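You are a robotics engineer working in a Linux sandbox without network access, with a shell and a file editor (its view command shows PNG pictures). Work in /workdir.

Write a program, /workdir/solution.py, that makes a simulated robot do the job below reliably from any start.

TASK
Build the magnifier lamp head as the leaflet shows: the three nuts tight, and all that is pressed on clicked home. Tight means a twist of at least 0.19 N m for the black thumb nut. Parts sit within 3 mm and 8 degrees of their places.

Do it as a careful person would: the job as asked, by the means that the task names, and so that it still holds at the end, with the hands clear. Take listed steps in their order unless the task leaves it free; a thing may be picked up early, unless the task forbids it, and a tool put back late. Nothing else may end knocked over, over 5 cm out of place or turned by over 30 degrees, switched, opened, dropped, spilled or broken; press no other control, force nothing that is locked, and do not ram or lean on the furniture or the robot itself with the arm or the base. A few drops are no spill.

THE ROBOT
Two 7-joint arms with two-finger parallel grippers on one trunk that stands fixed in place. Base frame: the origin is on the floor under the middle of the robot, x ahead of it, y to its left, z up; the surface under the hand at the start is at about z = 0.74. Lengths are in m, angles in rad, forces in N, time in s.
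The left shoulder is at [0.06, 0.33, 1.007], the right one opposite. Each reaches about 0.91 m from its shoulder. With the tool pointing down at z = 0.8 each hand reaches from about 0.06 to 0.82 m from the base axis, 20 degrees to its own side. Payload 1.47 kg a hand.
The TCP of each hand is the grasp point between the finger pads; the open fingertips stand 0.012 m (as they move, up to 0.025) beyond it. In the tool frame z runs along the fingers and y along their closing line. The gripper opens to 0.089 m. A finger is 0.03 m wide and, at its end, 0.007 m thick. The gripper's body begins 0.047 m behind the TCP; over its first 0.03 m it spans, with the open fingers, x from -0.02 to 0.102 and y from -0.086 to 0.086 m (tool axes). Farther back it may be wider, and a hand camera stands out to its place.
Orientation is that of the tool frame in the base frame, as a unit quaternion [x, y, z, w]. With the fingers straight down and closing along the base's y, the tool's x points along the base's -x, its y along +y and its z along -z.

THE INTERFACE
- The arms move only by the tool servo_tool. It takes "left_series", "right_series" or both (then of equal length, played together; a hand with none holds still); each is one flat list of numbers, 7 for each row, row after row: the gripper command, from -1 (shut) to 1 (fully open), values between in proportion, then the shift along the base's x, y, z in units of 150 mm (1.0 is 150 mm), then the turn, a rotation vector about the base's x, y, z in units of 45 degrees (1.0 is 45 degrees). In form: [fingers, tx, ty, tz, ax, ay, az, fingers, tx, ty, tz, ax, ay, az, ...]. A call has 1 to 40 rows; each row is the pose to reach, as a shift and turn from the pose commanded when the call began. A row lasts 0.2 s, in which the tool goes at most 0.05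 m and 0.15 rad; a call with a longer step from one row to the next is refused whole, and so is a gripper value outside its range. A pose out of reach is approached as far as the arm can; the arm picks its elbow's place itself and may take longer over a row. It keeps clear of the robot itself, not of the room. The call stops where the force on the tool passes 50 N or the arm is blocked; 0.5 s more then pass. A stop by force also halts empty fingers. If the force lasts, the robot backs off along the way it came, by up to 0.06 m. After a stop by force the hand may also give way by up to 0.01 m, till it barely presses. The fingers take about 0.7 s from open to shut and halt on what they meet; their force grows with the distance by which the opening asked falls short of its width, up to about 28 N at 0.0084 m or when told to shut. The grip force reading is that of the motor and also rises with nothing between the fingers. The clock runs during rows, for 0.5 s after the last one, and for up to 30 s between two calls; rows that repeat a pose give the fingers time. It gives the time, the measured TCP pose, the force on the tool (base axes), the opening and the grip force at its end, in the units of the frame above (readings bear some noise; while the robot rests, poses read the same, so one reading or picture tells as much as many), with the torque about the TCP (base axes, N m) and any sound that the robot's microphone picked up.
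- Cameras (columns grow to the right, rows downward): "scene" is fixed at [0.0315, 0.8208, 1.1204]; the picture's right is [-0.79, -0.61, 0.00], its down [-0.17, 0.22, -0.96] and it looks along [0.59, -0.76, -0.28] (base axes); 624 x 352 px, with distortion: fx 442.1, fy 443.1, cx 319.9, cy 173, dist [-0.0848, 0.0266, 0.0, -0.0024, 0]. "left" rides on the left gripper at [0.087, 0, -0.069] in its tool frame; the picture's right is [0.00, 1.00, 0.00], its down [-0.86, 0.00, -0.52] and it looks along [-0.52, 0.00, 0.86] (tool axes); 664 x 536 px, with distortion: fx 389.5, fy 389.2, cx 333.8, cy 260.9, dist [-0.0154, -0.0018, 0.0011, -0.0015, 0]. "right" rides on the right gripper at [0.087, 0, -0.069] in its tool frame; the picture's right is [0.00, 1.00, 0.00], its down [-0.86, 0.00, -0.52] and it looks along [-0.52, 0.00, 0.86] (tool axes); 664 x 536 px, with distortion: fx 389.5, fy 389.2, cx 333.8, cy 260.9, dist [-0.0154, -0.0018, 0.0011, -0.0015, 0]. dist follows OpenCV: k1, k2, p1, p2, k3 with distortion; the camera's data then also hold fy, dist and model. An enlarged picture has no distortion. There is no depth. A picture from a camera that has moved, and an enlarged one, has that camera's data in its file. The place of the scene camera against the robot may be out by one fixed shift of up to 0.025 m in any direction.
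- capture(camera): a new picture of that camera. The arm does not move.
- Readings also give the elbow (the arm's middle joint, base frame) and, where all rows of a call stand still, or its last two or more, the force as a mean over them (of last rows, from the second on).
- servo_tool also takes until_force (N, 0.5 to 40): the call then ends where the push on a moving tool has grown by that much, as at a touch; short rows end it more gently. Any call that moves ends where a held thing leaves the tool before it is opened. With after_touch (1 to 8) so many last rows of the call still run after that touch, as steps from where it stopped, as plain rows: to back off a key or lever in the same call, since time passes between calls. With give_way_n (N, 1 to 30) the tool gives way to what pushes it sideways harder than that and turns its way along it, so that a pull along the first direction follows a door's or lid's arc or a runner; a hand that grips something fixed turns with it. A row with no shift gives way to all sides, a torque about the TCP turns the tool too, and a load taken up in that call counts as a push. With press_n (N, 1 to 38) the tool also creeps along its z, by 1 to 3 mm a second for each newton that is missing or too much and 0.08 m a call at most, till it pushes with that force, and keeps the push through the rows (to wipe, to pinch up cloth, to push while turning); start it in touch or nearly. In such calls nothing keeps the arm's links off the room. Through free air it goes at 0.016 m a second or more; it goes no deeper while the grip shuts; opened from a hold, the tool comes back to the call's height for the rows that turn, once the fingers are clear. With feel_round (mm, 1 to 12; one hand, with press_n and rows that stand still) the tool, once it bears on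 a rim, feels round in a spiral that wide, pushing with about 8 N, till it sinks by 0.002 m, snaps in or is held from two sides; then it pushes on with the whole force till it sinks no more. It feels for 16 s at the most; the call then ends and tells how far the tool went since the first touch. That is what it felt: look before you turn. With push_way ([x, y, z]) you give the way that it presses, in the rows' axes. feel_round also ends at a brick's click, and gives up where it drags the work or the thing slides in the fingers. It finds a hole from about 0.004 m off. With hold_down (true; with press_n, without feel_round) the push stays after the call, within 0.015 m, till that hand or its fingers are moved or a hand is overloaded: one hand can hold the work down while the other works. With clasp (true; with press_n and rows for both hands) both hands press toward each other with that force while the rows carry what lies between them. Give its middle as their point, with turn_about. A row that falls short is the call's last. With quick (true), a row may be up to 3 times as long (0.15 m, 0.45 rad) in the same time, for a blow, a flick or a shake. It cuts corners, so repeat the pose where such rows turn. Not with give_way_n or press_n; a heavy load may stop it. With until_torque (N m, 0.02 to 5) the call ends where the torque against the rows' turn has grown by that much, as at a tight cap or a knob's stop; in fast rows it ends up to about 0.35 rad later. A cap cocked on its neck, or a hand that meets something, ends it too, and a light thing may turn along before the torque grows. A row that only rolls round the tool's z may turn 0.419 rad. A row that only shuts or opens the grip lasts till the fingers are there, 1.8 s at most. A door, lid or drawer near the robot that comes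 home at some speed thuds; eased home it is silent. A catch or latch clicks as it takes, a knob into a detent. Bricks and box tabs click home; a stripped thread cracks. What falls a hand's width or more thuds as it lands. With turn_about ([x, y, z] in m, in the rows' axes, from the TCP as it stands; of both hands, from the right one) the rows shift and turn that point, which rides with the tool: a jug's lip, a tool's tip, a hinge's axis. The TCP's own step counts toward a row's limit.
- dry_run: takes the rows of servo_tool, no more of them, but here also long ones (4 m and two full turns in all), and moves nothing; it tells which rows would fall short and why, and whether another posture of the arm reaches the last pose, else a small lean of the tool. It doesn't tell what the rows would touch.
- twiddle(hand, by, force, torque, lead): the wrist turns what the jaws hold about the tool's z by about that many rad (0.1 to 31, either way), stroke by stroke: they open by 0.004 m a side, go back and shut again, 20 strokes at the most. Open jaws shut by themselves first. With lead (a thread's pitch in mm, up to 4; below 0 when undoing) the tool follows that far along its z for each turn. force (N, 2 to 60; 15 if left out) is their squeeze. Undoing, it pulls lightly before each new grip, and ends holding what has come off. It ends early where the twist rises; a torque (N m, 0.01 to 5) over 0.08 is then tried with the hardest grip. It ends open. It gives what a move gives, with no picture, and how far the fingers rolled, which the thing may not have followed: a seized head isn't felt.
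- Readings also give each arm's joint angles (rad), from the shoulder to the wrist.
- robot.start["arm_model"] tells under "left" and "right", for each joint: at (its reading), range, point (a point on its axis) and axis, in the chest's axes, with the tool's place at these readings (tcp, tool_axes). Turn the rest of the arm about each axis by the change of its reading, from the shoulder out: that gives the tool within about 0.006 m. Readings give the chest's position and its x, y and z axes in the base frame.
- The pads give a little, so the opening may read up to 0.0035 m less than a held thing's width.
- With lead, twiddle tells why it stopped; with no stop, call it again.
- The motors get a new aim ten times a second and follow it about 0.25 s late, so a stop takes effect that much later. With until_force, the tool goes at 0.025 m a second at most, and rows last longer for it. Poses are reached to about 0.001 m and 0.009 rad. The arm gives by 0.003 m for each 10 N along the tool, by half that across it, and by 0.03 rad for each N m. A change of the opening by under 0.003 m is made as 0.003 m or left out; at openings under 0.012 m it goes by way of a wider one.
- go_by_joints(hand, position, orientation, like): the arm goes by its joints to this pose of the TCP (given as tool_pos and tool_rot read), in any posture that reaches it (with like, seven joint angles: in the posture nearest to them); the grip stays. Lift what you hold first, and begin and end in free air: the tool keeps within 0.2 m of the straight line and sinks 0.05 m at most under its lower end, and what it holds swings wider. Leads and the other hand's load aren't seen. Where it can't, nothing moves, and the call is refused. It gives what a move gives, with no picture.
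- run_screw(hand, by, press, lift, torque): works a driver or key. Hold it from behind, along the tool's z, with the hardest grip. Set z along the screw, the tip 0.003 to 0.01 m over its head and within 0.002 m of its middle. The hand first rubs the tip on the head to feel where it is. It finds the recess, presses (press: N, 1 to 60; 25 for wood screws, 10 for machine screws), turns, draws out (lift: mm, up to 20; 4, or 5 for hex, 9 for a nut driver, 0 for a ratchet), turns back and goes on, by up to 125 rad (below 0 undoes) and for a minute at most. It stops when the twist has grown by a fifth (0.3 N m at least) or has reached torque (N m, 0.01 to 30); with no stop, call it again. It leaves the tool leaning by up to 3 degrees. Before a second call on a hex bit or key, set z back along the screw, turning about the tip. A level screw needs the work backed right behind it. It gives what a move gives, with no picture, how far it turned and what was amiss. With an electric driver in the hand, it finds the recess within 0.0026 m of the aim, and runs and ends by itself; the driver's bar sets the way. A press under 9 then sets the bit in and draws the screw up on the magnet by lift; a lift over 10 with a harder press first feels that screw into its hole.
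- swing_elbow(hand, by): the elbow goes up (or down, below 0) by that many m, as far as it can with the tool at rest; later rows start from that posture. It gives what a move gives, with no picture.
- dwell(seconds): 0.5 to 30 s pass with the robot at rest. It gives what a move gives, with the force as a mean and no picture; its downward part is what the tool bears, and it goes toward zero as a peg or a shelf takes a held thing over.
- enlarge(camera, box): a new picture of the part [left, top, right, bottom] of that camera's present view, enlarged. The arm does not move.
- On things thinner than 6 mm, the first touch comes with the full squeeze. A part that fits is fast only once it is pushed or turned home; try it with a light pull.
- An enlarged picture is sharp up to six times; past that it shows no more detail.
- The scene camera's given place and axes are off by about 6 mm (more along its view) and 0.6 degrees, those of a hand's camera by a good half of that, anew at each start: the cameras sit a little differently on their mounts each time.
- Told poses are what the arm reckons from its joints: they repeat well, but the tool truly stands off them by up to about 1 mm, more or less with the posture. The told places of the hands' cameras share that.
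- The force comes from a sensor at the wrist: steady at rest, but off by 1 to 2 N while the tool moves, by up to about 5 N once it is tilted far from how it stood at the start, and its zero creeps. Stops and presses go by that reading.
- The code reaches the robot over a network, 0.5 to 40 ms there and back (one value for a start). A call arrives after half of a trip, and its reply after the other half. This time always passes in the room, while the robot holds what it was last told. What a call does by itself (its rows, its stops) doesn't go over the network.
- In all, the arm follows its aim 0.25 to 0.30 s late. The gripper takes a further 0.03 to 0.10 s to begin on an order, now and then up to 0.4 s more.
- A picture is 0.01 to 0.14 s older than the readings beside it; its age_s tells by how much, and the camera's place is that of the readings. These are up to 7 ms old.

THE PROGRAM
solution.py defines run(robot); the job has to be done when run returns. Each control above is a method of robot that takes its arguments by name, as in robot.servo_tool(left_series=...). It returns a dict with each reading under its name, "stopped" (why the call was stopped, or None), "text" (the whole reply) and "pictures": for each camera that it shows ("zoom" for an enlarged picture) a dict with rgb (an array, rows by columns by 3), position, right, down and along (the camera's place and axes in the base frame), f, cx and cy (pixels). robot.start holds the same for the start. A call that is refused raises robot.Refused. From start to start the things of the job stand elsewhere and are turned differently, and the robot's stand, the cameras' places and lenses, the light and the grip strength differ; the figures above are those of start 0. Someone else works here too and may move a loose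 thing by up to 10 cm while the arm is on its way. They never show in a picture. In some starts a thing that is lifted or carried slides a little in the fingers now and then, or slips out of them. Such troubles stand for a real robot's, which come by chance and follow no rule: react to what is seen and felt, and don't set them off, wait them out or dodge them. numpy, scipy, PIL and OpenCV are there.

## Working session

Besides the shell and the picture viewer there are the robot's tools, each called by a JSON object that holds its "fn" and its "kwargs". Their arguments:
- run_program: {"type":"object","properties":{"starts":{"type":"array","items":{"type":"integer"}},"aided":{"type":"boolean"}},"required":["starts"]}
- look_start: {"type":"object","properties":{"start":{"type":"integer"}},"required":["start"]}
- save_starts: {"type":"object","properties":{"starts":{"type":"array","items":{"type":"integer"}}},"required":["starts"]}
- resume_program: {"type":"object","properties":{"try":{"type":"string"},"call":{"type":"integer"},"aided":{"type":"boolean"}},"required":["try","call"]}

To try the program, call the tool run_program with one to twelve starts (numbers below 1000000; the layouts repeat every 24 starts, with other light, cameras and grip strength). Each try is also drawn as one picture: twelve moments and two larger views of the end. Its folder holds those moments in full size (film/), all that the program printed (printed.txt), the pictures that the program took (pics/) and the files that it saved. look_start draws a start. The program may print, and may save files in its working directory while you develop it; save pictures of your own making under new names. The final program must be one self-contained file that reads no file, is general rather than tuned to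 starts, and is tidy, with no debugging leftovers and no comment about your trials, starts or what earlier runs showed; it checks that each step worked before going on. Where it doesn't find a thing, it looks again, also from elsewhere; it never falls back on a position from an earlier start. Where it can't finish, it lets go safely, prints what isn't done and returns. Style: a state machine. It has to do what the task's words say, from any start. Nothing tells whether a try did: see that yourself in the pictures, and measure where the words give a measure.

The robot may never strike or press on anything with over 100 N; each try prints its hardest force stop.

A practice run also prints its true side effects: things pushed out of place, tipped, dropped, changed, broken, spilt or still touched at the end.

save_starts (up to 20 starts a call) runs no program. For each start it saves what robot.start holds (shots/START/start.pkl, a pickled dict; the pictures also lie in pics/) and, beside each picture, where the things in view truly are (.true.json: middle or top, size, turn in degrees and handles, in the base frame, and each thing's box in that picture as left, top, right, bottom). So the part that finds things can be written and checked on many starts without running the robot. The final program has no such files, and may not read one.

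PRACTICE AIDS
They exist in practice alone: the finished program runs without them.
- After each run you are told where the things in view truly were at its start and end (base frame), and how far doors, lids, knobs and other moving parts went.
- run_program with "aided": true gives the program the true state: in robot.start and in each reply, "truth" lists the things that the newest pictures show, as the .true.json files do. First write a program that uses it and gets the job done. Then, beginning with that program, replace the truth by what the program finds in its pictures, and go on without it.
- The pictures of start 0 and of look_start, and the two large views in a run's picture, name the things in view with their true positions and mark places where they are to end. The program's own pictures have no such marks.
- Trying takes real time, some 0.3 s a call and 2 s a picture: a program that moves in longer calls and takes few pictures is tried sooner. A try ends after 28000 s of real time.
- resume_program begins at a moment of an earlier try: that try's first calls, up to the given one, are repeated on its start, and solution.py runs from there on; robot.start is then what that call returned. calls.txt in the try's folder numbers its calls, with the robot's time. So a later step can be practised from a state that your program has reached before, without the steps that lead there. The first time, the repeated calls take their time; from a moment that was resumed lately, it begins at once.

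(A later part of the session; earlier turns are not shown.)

```bash
cd /workdir; cat src/c_vision.py
```

```text
# ---------------------------------------------------------------------------------------------
# Pictures, and fitting shapes to them
# ---------------------------------------------------------------------------------------------

def tip_length(gap):
    """How far the fingertips stand beyond the TCP at this opening."""
    return np.sqrt(0.055 ** 2 - (gap / 2 - 0.00895) ** 2) - 0.03004


def fingers(gap):
    half, tip = gap / 2 / MM, tip_length(gap) / MM
    return Shape([block for side in (1, -1) for block in (
        Block((-16, side * half, tip - 39), (16, side * (half + 7), tip)),
        Block((-8, side * (half + 7), tip - 39), (8, side * (half + 13), tip - 8)),
        Block((-18, side * max(half - 16, 0), -47), (18, side * (half + 32), tip - 39)))])


def camera_pose(picture):
    axes = np.transpose([picture["right"], picture["down"], picture["along"]])
    return Pose(picture["position"], Rotation.from_matrix(axes).as_matrix())


@dataclass
class Camera:
    """A hand's camera: its told mount, the correction to that, and its white balance."""
    mount: Pose
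    correction: Pose = field(default_factory=Pose)
    balance: object = 1.0


class View:
    """One picture of a hand's camera, with the camera's corrected pose.

    The camera's place is reckoned from the tool's, so that the two share their errors.
    """

    def __init__(self, picture, camera, tool, gap):
        self.rgb, self.balance, self.tool, self.gap = picture["rgb"], camera.balance, tool, gap
        self.f, self.c = picture["f"], np.array([picture["cx"], picture["cy"]])
        axes = camera_pose(picture).R
        self.told = Pose(tool.p + axes @ camera.mount.R.T @ camera.mount.p, axes)
        self.camera = self.told @ camera.correction

    def tone(self):
        return cv2.GaussianBlur(np.sqrt(self.rgb.astype(np.float32) + 4), (0, 0), 0.7)

    def hsv(self):
        smooth = cv2.GaussianBlur((self.rgb * self.balance / 255).astype(np.float32), (0, 0), 1)
        return cv2.cvtColor(smooth, cv2.COLOR_RGB2HSV)

    def painted(self, paint):
        """1 for the pixels of this colour."""
        hue, saturation, value = cv2.split(self.hsv)
        brightness = value / np.percentile(value[::4, ::4], 60)
        return ((abs(wrap(hue - paint.hue, 360)) < paint.spread)
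                & (paint.saturation[0] <= saturation) & (saturation <= paint.saturation[1])
                & (paint.brightness[0] <= brightness) & (brightness <= paint.brightness[1])
                ).astype(np.float32)

    def project(self, points):
        local = (points - self.camera.p) @ self.camera.R
        return local[..., :2] / np.maximum(local[..., 2:], 1e-3) * self.f + self.c

    def depth(self, points):
        return (points - self.camera.p) @ self.camera.R[:, 2]

    def rays(self, pixels):
        flat = (np.asarray(pixels, float) - self.c) / self.f
        return np.concatenate([flat, np.ones_like(flat[..., :1])], axis=-1) @ self.camera.R.T

    def planes(self, pixels, normals):
        """The normals of the planes through the camera and lines in the picture."""
        offset = -(normals * (pixels - self.c)).sum(axis=-1, keepdims=True) / self.f
        planes = np.concatenate([normals, offset], axis=-1) @ self.camera.R.T
        return planes / np.linalg.norm(planes, axis=-1, keepdims=True)

    def shows(self, points, cover=()):
        """Which points are in the frame and hidden by neither the fingers nor the cover."""
        pixels = self.project(points)
        shown = np.all((pixels > 4) & (pixels < np.array(self.rgb.shape[1::-1]) - 5), axis=1)
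        for shape, pose in [(fingers(self.gap), self.tool), *cover]:
            inward = pose.inverse()
            shown &= ~shape.hides(inward @ points, inward @ self.camera.p)
        return shown

    def unobstructed(self):
        """1 for the pixels that look past the fingers."""
        height, width = self.rgb.shape[:2]
        pixels = np.stack(np.meshgrid(np.arange(2, width, 4), np.arange(2, height, 4)), axis=-1)
        shown = self.shows(self.camera.p + 0.3 * self.rays(pixels.reshape(-1, 2)))
        mask = cv2.erode(shown.reshape(pixels.shape[:2]).astype(np.float32), np.ones((5, 5)))
        return cv2.resize(mask, (width, height), interpolation=cv2.INTER_NEAREST)

    def sample(self, image, pixels):
        pixels = pixels.astype(np.float32)
        return cv2.remap(image, pixels[..., 0], pixels[..., 1], cv2.INTER_LINEAR)


def outline(view, points, count=48):
    """Rows of a point and its tangent, spread evenly round the outline of a convex hull."""
    pixels = view.project(points)
    order = cv2.convexHull(pixels.astype(np.float32), returnPoints=False)[:, 0]
    order = np.append(order, order[0])
    run = np.concatenate([[0], np.cumsum(np.linalg.norm(np.diff(pixels[order], axis=0), axis=1))])
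    stations = (np.arange(count) + 0.5) / count * run[-1]
    side = np.searchsorted(run, stations) - 1
    a, b = points[order[side]], points[order[side + 1]]
    share = (stations - run[side]) / (run[side + 1] - run[side])
    return np.hstack([a + share[:, None] * (b - a),
                      (b - a) / np.linalg.norm(b - a, axis=1, keepdims=True)])


def trace(view, shape, pose, window, cover=()):
    """Seeks the picture's edges within a window of the shape's visible ones.

    Gives the shape's points, the planes through the camera in which their edges were seen,
    and for each whether an edge was seen at all.
    """
    edges = np.hstack([pose @ shape.edges[:, :3], shape.edges[:, 3:] @ pose.R.T])
    eye = pose.inverse() @ view.camera.p
    grazed = np.abs(eye[2] - shape.edges[:, 2]) < np.sin(10 * DEG) * np.linalg.norm(eye)
    edges = edges[~grazed & ~shape.hides(shape.edges[:, :3], eye)]
    if shape.hull is not None:
        edges = np.vstack([edges, outline(view, pose @ shape.hull)])
    edges = edges[view.shows(edges[:, :3], cover)]
    if not len(edges):
        return np.zeros((0, 3)), np.zeros((0, 3)), np.zeros(0, bool)
    points = edges[:, :3]
    pixels = view.project(points)
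    along = view.project(points + 1e-4 * edges[:, 3:]) - pixels
    along /= np.linalg.norm(along, axis=1, keepdims=True) + 1e-12
    normals = along[:, ::-1] * (1, -1)
    spacing = np.maximum(window * view.f / view.depth(points), 1.5) / 10
    offsets = spacing[:, None] * np.arange(-11, 12)
    middle = pixels[:, None] + offsets[..., None] * normals[:, None]
    reach = np.maximum(spacing, 0.8)[:, None, None] * normals[:, None]
    change = sum(view.sample(view.tone, middle + reach + aside * along[:, None])
                 - view.sample(view.tone, middle - reach + aside * along[:, None])
                 for aside in (-1.5, 0, 1.5))
    strength = np.linalg.norm(change, axis=2) / 3
    before, at, after = strength[:, :-2], strength[:, 1:-1], strength[:, 2:]
    merit = np.sqrt(at) * ((at >= before) & (at >= after) & (at > 0.3))
    best = (merit * np.exp(-0.5 * (np.arange(-10, 11) / 7) ** 2)).argmax(axis=1)
    pick = np.arange(len(points)), best
    fraction = 0.5 * (before - after)[pick] / np.minimum((before - 2 * at + after)[pick], -1e-6)
    found = pixels + (spacing * (best - 10 + np.clip(fraction, -1, 1)))[:, None] * normals
    return points, view.planes(found, normals), merit[pick] > 0


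@dataclass
class Fit:
    pose: Pose
    matched: int
    visible: int

    @property
    def share(self):
        return self.matched / max(self.visible, 1)

    @property
    def merit(self):
        return self.matched - 0.5 * self.visible


def best_of(fits):
    return max(fits, key=lambda result: result.merit, default=None)


def fit(views, shape, pose, freedom, windows, cover=(), axes=np.eye(3)):
    """Moves the shape until its edges lie on those of the pictures.

    freedom says how far it may be from the given pose, in mm along and in degrees about the
    given axes; windows are the widths in mm within which edges are sought, round after round.
    """
    freedom = np.multiply(freedom, [MM] * 3 + [DEG] * 3)
    both = np.kron(np.eye(2), axes)
    stiffness = both @ np.diag(1 / np.square(freedom)) @ both.T
    moved = np.zeros(6)
    for window in np.multiply(windows, MM):
        traces = [trace(view, shape, pose, window, cover) for view in views]
        points, planes, seen = (np.concatenate(column) for column in zip(*traces))
        eyes = np.repeat([view.camera.p for view in views], [len(t[0]) for t in traces], axis=0)
        misses = (planes * (points - eyes)).sum(axis=1)
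        slopes = np.hstack([planes, np.cross(points - pose.p, planes)])
        step = np.zeros(6)
        for _ in range(4):
            scale = 0.3 * window
            weights = seen / (1 + ((misses + slopes @ step) / scale) ** 2) ** 2 / (3 * scale) ** 2
            step = -np.linalg.solve(slopes.T * weights @ slopes + stiffness,
                                    slopes.T * weights @ misses + stiffness @ moved)
        pose, moved = pose.nudged(step), moved + step
    return Fit(pose, int((seen & (np.abs(misses + slopes @ step) < 0.5 * window)).sum()), len(seen))


def calibrate(views, pose, cover):
    """How a camera truly sits on its mount, from views all round the housing at this pose.

    Gives the correction to the camera's told pose and the housing's pose, or None.
    """
    sights = []
    for view in views:
        result = find_housing([view], pose, cover, loose=True)
        if result:
            moved = [(shape, result.pose @ pose.inverse() @ at) for shape, at in cover]
            points, planes, seen = trace(view, HOUSING, result.pose, 0.8 * MM, moved)
            sights.append((view.told, result.pose.inverse() @ points[seen],
                           planes[seen] @ view.camera.R))
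    if len(sights) < len(views) - 1:
        return None

    def unpack(x):
        return Pose(x[:3], turn(x[3:6])), pose.nudged(np.array([x[6], x[7], 0, 0, 0, x[8]]))

    def misses(x):
        correction, housing = unpack(x)
        sways = x[9:].reshape(-1, 3)
        rows = [(planes * ((told.shifted(sway) @ correction).inverse() @ housing @ points))
                .sum(axis=1) / (0.3 * MM) for (told, points, planes), sway in zip(sights, sways)]
        return np.concatenate([*rows, x[:3] / (5 * MM), x[3:6] / (0.5 * DEG), x[9:] / (0.4 * MM)])

    solution = least_squares(misses, np.zeros(9 + 3 * len(sights)), x_scale=1e-3)
    return unpack(least_squares(misses, solution.x, x_scale=1e-3, loss="soft_l1").x)


class Chart:
    """A level grid over a stretch of the bench, onto which pictures are laid."""

    CELL = 1.5 * MM

    def __init__(self, low, high):
        self.low = np.array(low[:2], float)
        self.x, self.y = np.meshgrid(*(np.arange(a, b, self.CELL) for a, b in zip(low, high)))

    def points(self, z):
        return np.stack([self.x, self.y, np.full_like(self.x, z)], axis=-1)

    def blend(self, views, z, images):
        """The mean over the views of an image of each, as it falls on the plane at z."""
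        total, count = 0.0, 0.0
        for view, image in zip(views, images):
            pixels = view.project(self.points(z))
            shown = view.sample(view.unobstructed, pixels)
            total, count = total + view.sample(image, pixels) * shown, count + shown
        return total / np.maximum(count, 1)

    def grain(self, views, z):
        """Edges at the height z, as complex numbers whose angle is twice that of the edge."""
        total, count = 0.0, 0.0
        for view in views:
            pixels = view.project(self.points(z))
            shown = cv2.erode(view.sample(view.unobstructed, pixels), np.ones((3, 3)))
            tone = view.sample(view.tone, pixels)
            slope = cv2.Sobel(tone, cv2.CV_32F, 1, 0) + 1j * cv2.Sobel(tone, cv2.CV_32F, 0, 1)
            tensor = (slope ** 2).sum(axis=2)
            total, count = total - shown * tensor / (np.abs(tensor) + 8), count + shown
        return total / np.maximum(count, 1)

    def peaks(self, score, least, spacing, most=6):
        score = np.where(score >= cv2.dilate(score, np.ones((7, 7))), score, -np.inf)
        for _ in range(most):
            index = np.unravel_index(score.argmax(), score.shape)
            if score[index] < least:
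                return
            yield np.array([self.x[index], self.y[index]]), index
            score[np.hypot(self.x - self.x[index], self.y - self.y[index]) < spacing] = -np.inf

    def search(self, views, shape, z, yaws=(0.0,)):
        """Poses standing at z where the pictures show the shape's topmost edges, best first."""
        edges = shape.crest
        grain = self.grain(views, z + edges[0, 2])
        half = int(np.linalg.norm(edges[:, :2], axis=1).max() / self.CELL) + 4
        scores = []
        for yaw in yaws:
            cells = np.round((level(yaw=yaw) @ edges[:, :3])[:, :2] / self.CELL).astype(int) + half
            stencil = np.zeros((2 * half + 1,) * 2, complex)
            np.add.at(stencil, (cells[:, 1], cells[:, 0]),
                      np.exp(2j * (np.arctan2(edges[:, 4], edges[:, 3]) + yaw)) / len(edges))
            scores.append(sum(cv2.filter2D(part(grain).astype(np.float32), -1, part(stencil),
                                           borderType=cv2.BORDER_CONSTANT)
                              for part in (np.real, np.imag)))
        return [level((*place, z), yaws[np.array(scores)[(slice(None), *index)].argmax()])
                for place, index in self.peaks(np.max(scores, axis=0), 0.15, 0.03)]

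    def search_askew(self, views, shape, yaws):
        """The same for a shape that may lean on other things: two poses for each attitude.

        It goes in finer steps where there are few places and yaws to try.
        """
        stride, rings = (1, 9) if len(yaws) * self.x.size < 50000 else (2, 3)
        edges, layer, (rows, columns) = shape.crest[::3 - stride], 2.5 * MM * stride, self.x.shape
        steepest = 27 * MM / np.linalg.norm(edges[:, :2], axis=1).max()
        pad, lifts, spread = int(shape.radius / self.CELL) + 12, 16 // stride + 1, 16 // stride
        grains = np.array([np.pad(self.grain(views, MAT_Z + z), pad)
                           for z in np.arange(0, 0.13, layer)], np.complex64)
        leans = [0 * UP] + [steepest * ring / rings * heading(i * np.pi / 3 / ring)
                            for ring in range(1, rings + 1) for i in range(6 * ring)]
        found = []
        for R in (turn(lean) @ turn(UP * yaw) for lean, yaw in itertools.product(leans, yaws)):
            foot = (shape.points @ R[2]).min()
            cells = (edges[:, :3] @ R.T - UP * foot) / (self.CELL, self.CELL, layer) + (pad, pad, 0)
            ways = np.exp(-2j * azimuth(R @ edges[:, 3:].T)).astype(np.complex64)
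            score = sum((grains[k:k + lifts, j:j + rows:stride, i:i + columns:stride] * way).real
                        for (i, j, k), way in zip(np.round(cells).astype(int), ways))
            for _ in range(2):
                k, j, i = np.unravel_index(score.argmax(), score.shape)
                place = self.low + np.multiply((i, j), stride * self.CELL)
                found.append((score[k, j, i], Pose((*place, MAT_Z + k * layer - foot), R)))
                score[:, max(j - spread, 0):j + spread, max(i - spread, 0):i + spread] = -np.inf
        return [pose for _, pose in sorted(found, key=lambda pair: -pair[0])]


def find_housing(views, near, cover=(), loose=False, radius=0.02, shape=HOUSING):
    """The housing's fit within a radius of this pose; cover is what sits in it there.

    A loose fit allows for a camera that is not calibrated yet.
    """
    freedom = (10, 10, 10, 1, 1, 12) if loose else (10, 10, 1.5, 0.2, 0.2, 12)
    chart = Chart(near.p[:2] - radius - 0.105, near.p[:2] + radius + 0.105)
    heights = MAT_Z + MM * np.array([0, -4, 4, -8, 8] if loose else [0, -2, 2])
    centres = [chart.search(views, HOUSING, z)[:2] for z in heights]
    centres += [[centre.at_height(MAT_Z) for centre in chart.search(views, part, at.p[2])[:2]]
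                for part, at in cover if part is DIFFUSER.shape]
    centres = filter(None, itertools.chain(*itertools.zip_longest(*centres)))
    fits = []
    for swing, centre in itertools.product((0, 5, -5, 10, -10, 16, -16, 22, -22), centres):
        pose = level(centre.p, near.yaw + swing * DEG)
        moved = [(part, pose @ near.inverse() @ at) for part, at in cover]
        fits.append(fit(views, shape, pose, freedom, (5, 4, 3, 2, 1.5, 1, 0.8, 0.8), moved))
        if fits[-1].share > 0.66:
            break
    best = best_of(fits)
    return best if best and best.share > 0.55 and best.matched > 100 else None


def blob(view, paint, centre, radius):
    """The border pixels of the patch of this colour that lies in a ball about the centre."""
    middle, reach = view.project(centre), view.f * radius / view.depth(centre)
    disc = cv2.circle(np.zeros(view.rgb.shape[:2], np.uint8), middle.astype(int), int(reach), 1, -1)
    brush = cv2.getStructuringElement(cv2.MORPH_ELLIPSE, (2 * int(reach / 22) + 1,) * 2)
    mask = cv2.morphologyEx(disc * view.painted(paint).astype(np.uint8), cv2.MORPH_CLOSE, brush)
    mask = cv2.morphologyEx(mask, cv2.MORPH_OPEN, brush)
    borders = cv2.findContours(mask, cv2.RETR_EXTERNAL, cv2.CHAIN_APPROX_SIMPLE)[0]
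    border = max(borders, key=lambda b: cv2.contourArea(cv2.convexHull(b)), default=None)
    if border is None or cv2.contourArea(cv2.convexHull(border)) < 0.25 * reach ** 2:
        return None
    return border[:, 0].astype(float)


def all_attitudes(spins):
    """Turns that point a part's top in all directions, with each of these spins about it."""
    height = np.linspace(1, -1, 240)
    tops = [np.sqrt(1 - z * z) * heading(2.39996 * i) + z * UP for i, z in enumerate(height)]
    return np.array([turn(turn_onto(UP, top)) for top in tops])[:, None] @ spins


def candidates(views, kind, centre):
    """Poses, with their tops in different directions, that fill the coloured patches in the views.

    A gleam may take the colour away in some of the views; then the others have to do.
    """
    shape, middle = kind.shape, kind.shape.middle
    hull = shape.hull - middle
    spins = np.arange(12 if kind.symmetry else 1) * 15 * DEG
    attitudes = all_attitudes(np.array([turn(UP * spin) for spin in spins])).reshape(-1, 3, 3)
    ways = np.array([heading(angle)[:2] for angle in np.arange(20) * np.pi / 10])
    for margin in (9 * MM, 3 * MM):
        planes, levels = [], []
        for view in views:
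            border = blob(view, kind.paint, centre, np.linalg.norm(hull, axis=1).max() + margin)
            if border is not None:
                planes.append(view.planes(border[(border @ ways.T).argmax(axis=0)], ways))
                levels.append(planes[-1] @ view.camera.p)
        if not planes:
            return []
        planes = np.concatenate(planes)
        room = np.concatenate(levels) - ((planes @ attitudes) @ hull.T).max(axis=2)
        weights = np.ones_like(room)
        for scale in np.array([4, 2, 1, 1]) * MM:
            weighted = planes.T * weights[:, None]
            centres = np.linalg.solve(weighted @ planes + 1e-6 * np.eye(3),
                                      weighted @ room[..., None])[..., 0]
            weights = 1 / (1 + ((room - centres @ planes.T) / scale) ** 2)
        order = np.argsort(-weights.sum(axis=1))
        centre = centres[order[0]]
    poses = []
    while len(order):
        R = attitudes[order[0]]
        poses.append(Pose(centres[order[0]] - R @ middle, R))
        order = order[attitudes[order, :, 2] @ R[:, 2] < np.cos(22 * DEG)]
    return poses


def standing(views, kind, centre):
    """Poses on the mat or the table near this point, where the edges of the part's top show."""
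    chart = Chart(centre[:2] - 0.035, centre[:2] + 0.035)
    return [pose for z in (MAT_Z, TABLE_Z) for pose in chart.search(views, kind.shape, z)
            if apart(pose.p, centre) < 0.012 and paint_share(views, kind, pose) > 0.1]


def recognise_small(views, kind, centre, cover):
    """The fit of a small part near this point, in whatever attitude it lies.

    A shadow may pass for its colour and mislead the first guesses, so more follow a poor fit.
    """
    def fitted(poses, windows=(2, 1.5, 1, 0.7, 0.7)):
        return sorted((fit(views, kind.shape, pose, (5, 5, 5, 17, 17, 17), windows, cover)
                       for pose in poses), key=lambda result: -result.merit)

    turns = [turn((angle * DEG, 0, 0)) for angle in (0, 180, *[90, -90] * bool(kind.symmetry))]
    pivots = [kind.shape.middle + UP * rise * MM for rise in (0, 2)]
    steps = np.array(list(itertools.product((-2, 0, 2), (-2, 0, 2), (-2, 0, 2)))) * MM
    open_views = [view for view in views if view.shows(centre[None], cover)[0]]
    guesses, fits = candidates(open_views if len(open_views) > 1 else views, kind, centre), []
    for batch in (guesses[:14], standing(views, kind, centre), guesses[14:]):
        rough = fitted(batch)
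        fits += fitted((result.pose @ Pose(pivot - R @ pivot, R) for result in rough[:2]
                        for R in turns for pivot in pivots), (3, 2, 1.5, 1, 0.7, 0.7))
        for result in [best_of(fits), *rough[:4]]:
            if result and best_of(fits).share < 0.8:
                fits += fitted(map(result.pose.shifted, steps))
        if not fits or best_of(fits).share >= 0.8:
            break
    return best_of(fits)


def fit_held(view, kind, expected):
    """The fit of a held part.  A ring shows enough to be found where it has slid in the pads."""
    still = fit([view], kind.shape, expected, (1, 0.5, 1, 1, 4, 1), (1.5, 1, 0.7, 0.7),
                axes=view.tool.R)
    if still.share > 0.75 or not isinstance(kind.body, Ring):
        return still
    (_, across, down), pad = view.tool.R.T, view.tool @ (UP * 0.015)
    fits = []
    for x, z, angle in itertools.product((0, -2, 2, -4, 4, -6, 6), (0, -3, 3, 6), (0, -8, 8)):
        pose = expected.shifted(-pad) @ level(yaw=x / kind.body.radius)
        pose = Pose(pad + down * z * MM, turn(across * angle * DEG)) @ pose
        fits.append(fit([view], kind.shape, pose, (4,) * 6, (2, 1.5, 1, 0.7, 0.7)))
    return best_of([still, *(result for result in fits if result.share > 0.8)])


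def paint_share(views, kind, pose):
    """How much of the part's top has the part's colour in the pictures, were it at this pose."""
    points = pose @ kind.shape.solids[0].lid()
    samples = np.concatenate([view.sample(view.painted(kind.paint), view.project(points)[None])[0]
                              [view.shows(points)] for view in views])
    return samples.mean() if len(samples) else 0.0


def recognise_large(views, kind, chart, cover, enough, allowed=lambda pose: True):
    """The best fit on the chart of a large part that has its colour.

    It is sought flat on the mat, and askew if that does not give a fit with enough of a share.
    """
    yaws = np.arange(36 if kind.symmetry == 2 else 1) * 5 * DEG
    spins = np.arange(12 if kind.symmetry == 3 else 1) * 10 * DEG

    def fitted(pose):
        return fit(views, kind.shape, pose, (7, 7, 6, 7, 7, 10), (6, 5, 4, 3, 2, 1.5, 1, 0.8, 0.8),
                   cover)

    def best_from(poses):
        poses = (pose for pose in poses if allowed(pose) and paint_share(views, kind, pose) > 0.2)
        fits = [result for result in map(fitted, itertools.islice(poses, 24))
                if paint_share(views, kind, result.pose) > 0.5]
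        return best_of(fitted(result.pose @ level(yaw=spin)) for spin in spins
                       for result in sorted(fits, key=lambda result: -result.merit)[:2])

    flat = best_from(chart.search(views, kind.shape, MAT_Z, yaws))
    if flat and flat.share > enough:
        return flat
    askew = best_from(chart.search_askew(views, kind.shape, yaws[::2]))
    return best_of(filter(None, [flat, askew]))
```

```bash
cd /workdir; python3 dev/show.py 047_start44 0.6 3 145 146 147 163 164 165; cat dev/show.py; cat dev/hooks.py
```

```text
# show.py run scale cols n1 n2 ... : views with their fits drawn (suffix r = raw)
exec(open('/workdir/dev/data.py').read())
V=views(sys.argv[1]); sc=float(sys.argv[2]); ims=[]
for a in sys.argv[4:]:
    n=int(a.rstrip('r')); v=V[n]; im=cv2.resize(v.rgb[...,::-1],None,fx=sc,fy=sc,interpolation=cv2.INTER_AREA)
    if not a.endswith('r'):
        last={}
        for m in range(max(0,n-3),n+1):
            for who,ns,name,p,R in V[m].d.get('fits',[]):
                if n in ns: last[name]=Pose(p,R)
        for name,p in last.items(): draw(v,SH[name],p,sc=sc,im=im)
    im=np.ascontiguousarray(im[::-1,::-1]); cv2.putText(im,f"{n} {v.d['state']}",(3,14),0,0.5,(0,255,255),1); ims.append(im)
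cv2.imwrite('/tmp/a.png',grid(ims,int(sys.argv[3])))


# ===== development hooks =====
import pickle, time as _time, traceback
MAXSET = 12
STARTS = {(0.468, 0.257, 0.997): 3, (0.412, 0.211, 1.097): 8, (0.453, 0.246, 1.016): 5, (0.456, 0.081, 1.023): 17, (0.363, 0.144, 1.086): 9, (0.443, 0.137, 1.003): 2, (0.462, 0.238, 1.066): 11, (0.415, 0.206, 1.088): 25, (0.381, 0.091, 1.097): 13, (0.451, 0.106, 1.005): 6, (0.442, 0.137, 1.019): 14, (0.381, 0.091, 1.078): 19, (0.465, 0.287, 1.018): 24, (0.423, 0.188, 1.004): 7, (0.424, 0.186, 1.007): 0, (0.411, 0.211, 1.048): 10, (0.365, 0.142, 1.082): 18, (0.367, 0.136, 1.09): 15, (0.447, 0.122, 1.043): 12, (0.461, 0.031, 1.013): 16, (0.42, 0.194, 1.043): 4, (0.439, 0.148, 1.015): 1}
np.set_printoptions(precision=1, suppress=True, linewidth=200)
_LOG = open('log.txt', 'w'); _VIEWS = []; _J = {}
def L(*a):
    j = _J.get('job'); t = j.arms[0].readings['time_s'] if j else 0
    print(f'{t:7.1f}', *a, file=_LOG, flush=True)
def ps(p): return f"{p.p*1e3} tilt {p.tilt/DEG:.1f} az {azimuth(p.R[:,2])/DEG:.0f} yaw {p.yaw/DEG:.1f}"
def truth_of(name, near):
    if not _J['aided']: return ''
    ts = [t for t in _J['truth'] if name.split()[-1] in t['name'] and name.split()[0] in t['name']]
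    t = min(ts, key=lambda t: np.linalg.norm(np.subtract(t['centre'], near)), default=None)
    return f"TRUE {np.array(t['centre'])*1e3} T{t['tilt']} y{t['yaw']}" if t else 'TRUE none'
class Rb:
    def __init__(s, r): s.r = r; s.n = 0
    def __getattr__(s, n):
        f = getattr(s.r, n)
        if n in ('Refused', 'start'): return f
        def g(**k):
            s.n += 1
            try: r = f(**k)
            except s.r.Refused as e: L('   REFUSED', n, str(e)[:200]); raise
            if r.get('truth') and n == 'enlarge': _J['truth'] = r['truth']
            if n == 'go_by_joints': L('   JOINTS', k['hand'], r['stopped'])
            if n == 'swing_elbow': L('   swing', k['hand'], r[k['hand'] + '_elbow'], round(r[k['hand'] + '_joint angles'][6] / DEG), r['stopped'])
            if n == 'dry_run':
                if 'fall short' in r['text']: L('   dry', r['text'][:110].replace('\n', '|').replace(' hand would fall short:',''))
                return r
            ex = ' | '.join(l for l in r['text'].split('\n') if not l.startswith(('left_', 'right_', 'chest', 'time_s', 'left joints', 'right joints', 'stops so far')))
            opts = {a: b for a, b in k.items() if not a.endswith('series') and a not in ('push_way', 'give_way_n', 'turn_about')}
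            if n == 'servo_tool' and (ex or 'press_n' in opts or VERBOSE):
                for h in ('left', 'right'):
                    if h + '_series' in k: L(f'   #{s.n}', h[0], opts, np.array(r[h + '_tool_pos']) * 1e3, 'F', r[h + '_contact_force'], 'Tz', r[h + '_torque'][2], 'gap', r[h + '_finger_gap'], ex.replace("the force on the tool changed by as much as was asked; the commanded pos","TOUCH")[:(60 if "TOUCH" in ex or "changed by" in ex else 150)])
            return r
        return g
def _wrap(cls, name, after):
    f = getattr(cls, name)
    def g(self, *a, **k):
        t = _time.process_time(); r = f(self, *a, **k); after(self, r, _time.process_time() - t, *a, **k); return r
    setattr(cls, name, g)
_View = View.__init__
def _vinit(self, picture, camera, tool, gap):
    _View(self, picture, camera, tool, gap); self.n = len(_VIEWS)
    _VIEWS.append(dict(pic={**picture, 'rgb': cv2.imencode('.jpg', picture['rgb'], [1, 97])[1]}, mount=(camera.mount.p, camera.mount.R), corr=(camera.correction.p, camera.correction.R), balance=camera.balance, gap=gap, tool=(tool.p, tool.R), state=_J.get('state'), truth=_J.get('truth'), side=_J['job'].arm.side if 'job' in _J else None))
View.__init__ = _vinit
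_fit = fit
def fit(views, shape, pose, *a, **k):
    r = _fit(views, shape, pose, *a, **k)
    import sys
    who = sys._getframe(1).f_code.co_name
    if who in ('refit', 'pick', 'recognise'):
        d = (r.pose @ shape.middle - pose @ shape.middle) * 1e3; w = turn_vector(r.pose.R @ pose.R.T) / DEG
        if who == 'see_hold': d, w = d @ views[0].tool.R, w @ views[0].tool.R
        L('  fit', who, [v.n for v in views], f'{r.matched}/{r.visible}', 'moved', d, w, 'at', r.pose @ shape.middle * 1e3 if shape not in (HOUSING, HOODED_HOUSING) else r.pose.p * 1e3)
        _VIEWS[views[0].n].setdefault('fits', []).append((who, [v.n for v in views], next((k.name for k in KINDS if k.shape is shape), 'housing'), r.pose.p, r.pose.R))
    return r
_wrap(Bench, 'recognise', lambda s, r, t, views, th, *a: L('  recognise', th.kind.name, [v.n for v in views], r and (r @ th.kind.shape.middle * 1e3, round(r.tilt / DEG, 1), round(r.yaw / DEG, 1)), 'was', th.middle * 1e3, truth_of(th.kind.name, th.middle), f'{t:.1f}s'))
_wrap(Bench, 'take_stock', lambda s, r, t, views, *a: L('  stock', [v.n for v in views], ' '.join(f"{th.kind.name[:6]}({th.middle[0]*1e3:.0f},{th.middle[1]*1e3:.0f})" for th in s.things), 'housing', ps(s.housing), 'mat', s.mat[1].p * 1e3, s.mat[0].solids[0].high * 1e3, round(s.mat[1].yaw / DEG, 2), f'{t:.1f}s'))
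def _plan(s, p, t, *a):
    L('  plan', p and f"{p.arm.side} merit {p.merit:.2f} w {p.width*1e3:.0f} pick {p.pick.p*1e3} pitch {pitch_of(p.pick.R)/DEG:.0f} twist {p.arm.twist_at(p.pick)/DEG:.0f} spin {p.spin and round(p.spin/DEG)} rest {p.finishers and round(p.release_pitch/DEG)}", f'{t:.1f}s')
_wrap(Planner, 'to_seat', _plan); _wrap(Planner, 'to_rest', _plan)
_roll = Arm.roll
def _r(s, angle, *a, **k):
    y, F0, T0 = s.pose.yaw, s.force, s.reading('torque')[2]
    _roll(s, angle, *a, **k)
    if 'until_torque' in k: L('  stroke', round(wrap(y - s.pose.yaw) / DEG, 1), s.pose.p * 1e3, F0, T0, s.force, s.reading('torque')[2], s.gap, 'STOP' if s.stopped else '')
Arm.roll = _r
_wrap(Arm, 'push', lambda s, r, t, f: L('  pushed', f, s.pose.p * 1e3, s.force, s.snapped, 'height %.1f' % _J['job'].height() if _J['job'].carrying else ''))
_wrap(Arm, 'touch_down', lambda s, r, t, d, f: L('  touch', f, s.pose.p * 1e3, s.force, 'height %.1f' % _J['job'].height() if _J['job'].carrying and _J['state'] == 'INSERT' else ''))
_tick = Job.tick_off
def _t(s):
    k, m = s.seat.kind, s.bench.housing @ s.seat.pose() @ s.seat.kind.shape.middle
    if _J['aided'] and k.fixing in (Fixing.PRESSED, Fixing.PRESSED_BY_BOTH): s.arm.rise(); s.arm.look(); L('  DONE', k.name, m * 1e3, truth_of(k.name, m))
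    r = _tick(s)
    if STEPS: s.bench.things = _J.pop('keep', s.bench.things)
    return r
def _t2(s):
    _J['keep'] = [t for t in s.bench.things if t is not s.thing and any(q.kind is t.kind and q not in s.bench.seated and q is not s.seat for q in LEAFLET)]
    return _t(s)
Job.tick_off = _t2
def run(robot):
    rb = Rb(robot); job = Job(rb); _J.update(job=job, aided='truth' in robot.start, truth=[])
    start = STARTS[min(STARTS, key=lambda k: np.linalg.norm(np.subtract(k, robot.start['left_tool_pos'])))]
    _J['start'] = start
    steps = STEPS.get(start) if isinstance(STEPS, dict) else STEPS
    if steps:
        job.open_seats = [LEAFLET[i] for i in steps]
        if 3 not in steps: job.twists_due = []
        _ts = Bench.take_stock
        Bench.take_stock = lambda s, views, kinds: _ts(s, views, [k for k in KINDS if any(seat.kind is k and seat not in s.seated for seat in LEAFLET)])
    for st in State:
        if st is State.DONE: continue
        def mk(st, f):
            def g():
                _J['state'] = st.name; a = job.arm
                L(st.name, job.open_seats[0].kind.name if job.open_seats else '', f'#{rb.n}', a.side[0], f'tw {a.twist/DEG:.0f}/{a.twist_at(a.pose)/DEG:.0f} elbow {a.reading("elbow")[2]:.2f}', a.reading('joint angles')[[0, 2, 4]])
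                if (a.readings['time_s'] > LIMIT or job.setbacks > MAXSET) and st not in (State.FINISH, State.GIVE_UP): return State.FINISH
                try: return f()
                except Trouble as e: L('TROUBLE', e); raise
            return g
        setattr(job, st.name.lower(), mk(st, getattr(job, st.name.lower())))
    try: job.run(); print('open', len(job.open_seats), 'slack', len(job.twists_due))
    except Exception: L(traceback.format_exc()); print(traceback.format_exc()[-600:])
    finally:
        pickle.dump(_VIEWS, open('views.pkl', 'wb')); print('time', job.arms[0].readings['time_s'], 'calls', rb.n, 'views', len(_VIEWS))
def nuts_true(job):
    if not _J['aided']: return ''
    out = []
    for at in STUDS:
        p = job.bench.housing @ (np.array([*at, 40]) * MM)
        t = [q for q in _J['truth'] if 'nut' in q['name'] and apart(q['centre'], p) < 0.01]
        out.append(f"{t[0]['yaw']:.0f}/{t[0]['centre'][2]*1e3:.0f}" if t else '-')
    return ' '.join(out)
_wr = Job.wrench_nut
def _w(s, seat, flip):
    tw = []; roll = s.arm.roll
    def r(a, **k):
        roll(a, **k); tw.append(round(100 * (s.arm.reading("torque")[2] - s.arm.idle_torque - np.cross(k['turn_about'], s.arm.force)[2])))
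    s.arm.roll = r; before = nuts_true(s)
    try: res = _wr(s, seat, flip)
    finally: del s.arm.roll
    if _J['aided']: s.arm.look()
    L('  wrench', LEAFLET.index(seat) - 3, tw, round(res, 2), 'nuts', before, '->', nuts_true(s)); return res
Job.wrench_nut = _w
_fh = fit_held
def fit_held(view, kind, expected):
    t = _time.process_time(); r = _fh(view, kind, expected); m = kind.shape.middle
    L('  fit see_hold', [view.n], f'{r.matched}/{r.visible}', 'moved', (r.pose @ m - expected @ m) * 1e3 @ view.tool.R, turn_vector(r.pose.R @ expected.R.T) / DEG @ view.tool.R, f'{_time.process_time() - t:.1f}s', truth_of(kind.name, expected @ m), 'seen', r.pose @ m * 1e3)
    _VIEWS[view.n].setdefault('fits', []).append(('see_hold', [view.n], kind.name, r.pose.p, r.pose.R)); _VIEWS[view.n]['expected'] = (kind.name, expected.p, expected.R)
    return r
_wrap(Arm, 'feel_height', lambda s, r, t, p: L('  height error', s.side, round(s.height_error * 1e3, 1)))
```

View /tmp/a.png

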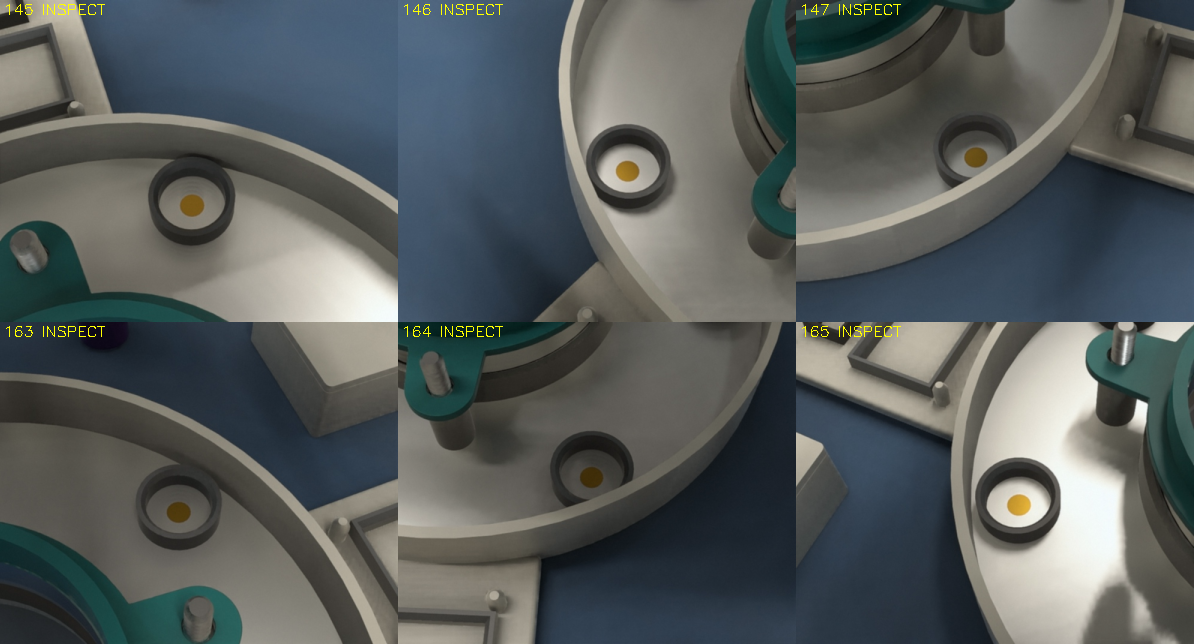

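```bash
cd /workdir; sed -n 1,252p src/b_parts.py
```

```text
# ---------------------------------------------------------------------------------------------
# The parts, in mm.  Each stands on its own origin; the housing's neck points along its x.
# ---------------------------------------------------------------------------------------------

STUDS = [60 * heading(angle * DEG)[:2] for angle in (0, 120, 240)]
SOCKETS = [84 * heading(angle * DEG)[:2] for angle in (30, 150, 270, 330, 90, 210)]
DRIVER_BAY, FUSE_BAY, HOOD_SEAT = (131.3, 0), (163.2, 0), (143.4, 0)

HOUSING = Shape(
    [Tube(38.8, 101.1, 0, 8), Tube(97.8, 101.1, 0, 27.9), Tube(46.6, 49, 0, 19.8),
     Block((98, -29, 0), (183, 29, 7.8)), Block((183, -14, 0), (207, 14, 20)),
     *walls(DRIVER_BAY, 13.5, 16.5, 2.4, 14), *walls(FUSE_BAY, 5.4, 9.4, 2.4, 14),
     *(Tube(0, 2.3, 0, 17, (x, y)) for x in (112.1, 174.7) for y in (-18.4, 18.4)),
     *(Tube(9.4, 11.9, 0, 14.5, at) for at in SOCKETS),
     *(Tube(0, 5.9, 0, 28.6, at) for at in STUDS), *(Tube(0, 3, 0, 46, at) for at in STUDS)],
    [circle(101.1, 27.9, count=90), circle(97.8, 27.9, count=90), circle(97.8, 8, count=45),
     circle(38.8, 7.8, count=30), circle(49, 19.9, count=30),
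     *(circle(r, z, at, count) for at in SOCKETS
       for r, z, count in ((11.9, 14.5, 12), (11.9, 8, 16), (9.4, 8, 16), (3.1, 8.1, 10))),
     *(segment((102, y, 7), (183, y, 7), 14) for y in (-28.9, 28.9)),
     *(rectangle(x + wall, y + wall, z, at, 6) for wall, z in ((0, 8), (2.4, 8), (2.4, 14))
       for x, y, at in ((13.5, 16.5, DRIVER_BAY), (5.4, 9.4, FUSE_BAY)))])
HOODED_HOUSING = Shape(  # with the tops of the hood and the nuts, which the diffuser leaves in view
    HOUSING.solids,
    [HOUSING.edges, rectangle(37.4, 24.5, 34.6, HOOD_SEAT, 16),
     *(circle(r, 48.6, at, count) for at in STUDS for r, count in ((12.33, 48), (3.23, 12)))])


@dataclass(frozen=True)
class Paint:
    """A colour: hue and its spread in degrees, and ranges of saturation and of brightness.

    A brightness of 1 is that of the picture as a whole.
    """
    hue: float = 0.0
    spread: float = 181.0
    saturation: tuple = (0.0, 1.0)
    brightness: tuple = (0.0, np.inf)


BLACK = Paint(saturation=(0, 0.3), brightness=(0, 0.6))
PALE = Paint(saturation=(0, 0.25), brightness=(0.7, np.inf))
MAT_BLUE = Paint(213, 20, (0.25, 1))
MAT_RGB = np.array([76.0, 96.0, 121.0])


@dataclass
class Hold:
    """Where two fingers can take a part: between contacts that lie a width apart along an axis.

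    Below the height floor the part itself is in their way.
    """
    axis: np.ndarray
    width: float
    contacts: np.ndarray
    floor: float = -np.inf


@dataclass(frozen=True)
class Round:
    """The body of a part that is taken across its diameter or by its ends."""
    radius: float
    bottom: float
    top: float

    def holds(self, up):
        line = np.linspace(self.bottom, self.top, 12)[:, None] * UP * MM
        angles = range(0, 180, 15) if abs(up[2]) > 0.99 else (90, 70, 110)
        spins = azimuth(up) + np.multiply(angles, DEG)
        end = circle(0.4 * self.radius, self.top / 2, count=12)[:, :3]
        return [*(Hold(heading(spin), 2 * self.radius * MM, line) for spin in spins),
                Hold(UP, self.top * MM, end)]

    def reach(self, corner):
        """The middle between the fingers when the tool's x points along the part's x."""
        return 2 * self.radius * MM, np.array([corner[0], 0, corner[1]]) * MM


@dataclass(frozen=True)
class Box:
    """The body of a part that is taken by two opposite faces."""
    size: tuple

    def holds(self, up):
        size = np.multiply(self.size, MM)
        grid = np.array(list(itertools.product(np.linspace(-0.4, 0.4, 5), repeat=3))) * size
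        return [Hold(axis, size[i], grid[grid[:, i] == 0] + UP * size / 2)
                for i, axis in enumerate(np.eye(3))]

    def reach(self, corner):
        return self.size[1] * MM, np.array([corner[0], 0, corner[1]]) * MM


@dataclass(frozen=True)
class Ring:
    """The wall of a part that is pinched: the pads touch it as if it were this thick."""
    radius: float
    thickness: float
    bottom: float
    top: float

    def holds(self, up):
        patch = np.array([(self.radius, y, z) for y in (-12, 0, 12)
                          for z in np.linspace(self.bottom, self.top, 6)]) * MM
        return [Hold(heading(spin), self.thickness * MM, level(yaw=spin) @ patch, self.bottom * MM)
                for spin in np.arange(24) * 15 * DEG]

    def reach(self, corner):
        return self.thickness * MM, np.array([corner[0], self.radius, corner[1]]) * MM


class Fixing(enum.Enum):
    LAID = enum.auto()
    SCREWED = enum.auto()
    PRESSED = enum.auto()
    PRESSED_BY_BOTH = enum.auto()


@dataclass(frozen=True, eq=False)
class Kind:
    """A kind of part.

    symmetry: how many turns about its z look and fit alike; 0 for a round part.
    grips: ways to hold it while it is put in, as the tool's pitch in degrees and the x and z
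    of the fingertips' low corner on the part.
    straddle: the opening of the fingers while they press on its top.
    """
    name: str
    shape: Shape
    paint: Paint
    body: object
    symmetry: int
    grips: tuple
    fixing: Fixing
    straddle: float = 0.0
    letting_go: float = 6 * MM

    @property
    def small(self):
        return self.shape.radius < 0.03

    @property
    def wide(self):
        return self.shape.radius > 0.1

    @property
    def stacked(self):
        """Whether it is one of the rings that lie loose on each other until the nuts hold them."""
        return self.fixing is Fixing.LAID


def bulb(name, paint):
    shape = Shape([Tube(0, 9, 0, 18.1)], [circle(6, 18.1, count=24)],
                  lathed((7.8, 0), (9, 1.2), (9, 17.05), (7.95, 18.1), (3, 18.5)))
    grips = (0, -10.5, 9), (0, -21.5, 9), (10, -21, 8), (20, -15, 8)
    return Kind(name, shape, paint, Round(9, 1.2, 17.5), 0, grips, Fixing.PRESSED)


CUSHION = Kind(
    "cushion ring",
    Shape([Tube(39.4, 45.1, 0, 9)], [circle(39.4, 9), circle(39.4, 0)],
          lathed((43.8, 0), (45.08, 1.3), (45.08, 8), (44.1, 9))),
    BLACK, Ring(40.5, 7.6, 0, 9), 0, ((0, -16, 3.3),), Fixing.LAID)
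LENS = Kind(
    "magnifier lens",
    Shape([Tube(40.3, 45.07, 0, 15), Tube(0, 45, 0, 4)], [circle(40.3, 15), circle(45.07, 15)],
          lathed((45.07, 1.5), (45.07, 15))),
    PALE, Ring(41, 6.7, 4, 15), 0, ((0, -16, 8),), Fixing.LAID)
CLAMP = Kind(
    "clamp ring",
    Shape([Tube(40.35, 44.05, 0, 12.5), Tube(40.35, 48.8, 0, 2.4),
           *(Tube(3.55, 9.35, 0, 2.4, at) for at in STUDS)],
          [circle(40.35, 12.5), circle(44.05, 12.5), circle(40.35, 0),
           *(circle(3.55, 2.4, at, 16) for at in STUDS),
           *(circle(9.35, 2.4, at, 12, (angle - 80, angle + 80))
             for at, angle in zip(STUDS, (0, 120, 240)))]),
    Paint(178, 16, (0.35, 1)), Ring(40.6, 5.6, 2.4, 12.5), 3, ((0, -16, 5),), Fixing.LAID)
NUT = Kind(
    "thumb nut",
    Shape([Tube(0, 12.33, 4.1, 14), Tube(0, 7.33, 0, 4.2)],
          [circle(3.23, 14, count=12), circle(7.33, 0, count=16), circle(12.33, 14, count=24),
           circle(12.33, 4.1, count=24)],
          lathed((7.33, 0), (12.33, 4.1), (12.33, 14))),
    BLACK, Round(12.2, 4.1, 14), 0, ((0, -16, 7),), Fixing.SCREWED)
YELLOW_BULB = bulb("yellow bulb unit", Paint(49, 11, (0.35, 1)))
PURPLE_BULB = bulb("purple bulb unit", Paint(265, 22, (0.2, 1)))
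FUSE = Kind(
    "fuse",
    Shape([Block((-5.05, -9, 0), (5.05, 9, 19))],
          [circle(1.5, 19, (0, y), 10) for y in (-5, 5)], rounded_box(10.1, 18, 19, 1.2)),
    Paint(-6, 17, (0.3, 1)), Box((10.1, 18, 19)), 2,
    ((0, -16, 10), (15, -9, 9.5), (25, -8, 9), (35, -7, 8.5)), Fixing.PRESSED)
DRIVER = Kind(
    "lamp driver",
    Shape([Block((-13.05, -16, 0), (13.05, 16, 21.2))],
          [segment((-8, y + side, 21.2), (8, y + side, 21.2), 4)
           for y in (-9, -3, 3, 9) for side in (-1.1, 1.1)], rounded_box(26.1, 32, 21.2, 1.4)),
    Paint(123, 27, (0.22, 1)), Box((26.1, 32, 21.2)), 2,
    ((0, -16, 11), (15, -11, 9), (25, -10, 8.5)), Fixing.PRESSED)
HOOD = Kind(
    "neck hood",
    Shape([Block((-37.4, -24.5, 0), (37.4, 24.5, 26)), Tube(0, 2.4, 0, 36.4)],
          [rectangle(37.4, 24.5, 26, count=12), rectangle(37.4, 24.5, 0, count=8)]),
    PALE, Box((74.8, 49, 26)), 2, ((0, -16, 12), (15, -14, 9), (25, -12, 7), (35, -10, 6)),
    Fixing.PRESSED, straddle=18 * MM)
KNOB = Kind(
    "dimmer knob",
    Shape([Tube(0, 9, 0, 15.4), Tube(0, 10.64, 0, 13.8)],
          [circle(9, 15.4, count=12), circle(10.64, 13.8, count=24), circle(2.6, 0, count=16)],
          lathed((10.9, 0), (10.64, 13.8), (9, 15.4))),
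    Paint(22, 8, (0.6, 1)), Round(10.7, 0.5, 14), 0,
    ((0, -16, 5), (15, -9, 3), (25, -7, 2.5), (35, -6, 2)), Fixing.PRESSED)
DIFFUSER = Kind(
    "diffuser ring",
    Shape([Tube(76, 79, 6, 19), Tube(76, 105, 6, 9), Tube(102, 105, 0, 9)],
          [circle(76, 19, count=72), circle(76, 6, count=72)],
          lathed((105, 0), (105, 7.8), (104, 9))),
    PALE, Ring(76.8, 4.2, 9, 19), 0, ((0, -16, 11.5),), Fixing.PRESSED_BY_BOTH)


@dataclass(frozen=True, eq=False)
class Seat:
    """A part's place in the housing.

    Its foot first meets something at the height mouth, has surely gone in below the height
    entered, and ends at the height home.
    """
    kind: Kind
    at: tuple
    mouth: float
    entered: float
    home: float

    @property
    def clear_at(self):
        """The height down to which the fingers have to be able to bring it."""
        return self.home if self.kind.fixing is Fixing.PRESSED else self.entered

    def pose(self, height=None):
        return Pose(np.array([*self.at, self.home if height is None else height]) * MM)


LEAFLET = [Seat(CUSHION, (0, 0), 19.8, 18, 8), Seat(LENS, (0, 0), 19.8, 18.6, 17),
           Seat(CLAMP, (0, 0), 46, 36, 32), *(Seat(NUT, at, 46, 43, 34.8) for at in STUDS),
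           *(Seat(YELLOW_BULB, at, 16, 14.7, 8) for at in SOCKETS[:3]),
           *(Seat(PURPLE_BULB, at, 16, 14.7, 8) for at in SOCKETS[3:]),
           Seat(FUSE, FUSE_BAY, 14, 11.5, 8), Seat(DRIVER, DRIVER_BAY, 14, 11.5, 8),
           Seat(HOOD, HOOD_SEAT, 30, 15, 8.6), Seat(KNOB, HOOD_SEAT, 44.4, 42, 36),
           Seat(DIFFUSER, (0, 0), 28, 26, 22)]
KINDS = list(dict.fromkeys(seat.kind for seat in LEAFLET))
```

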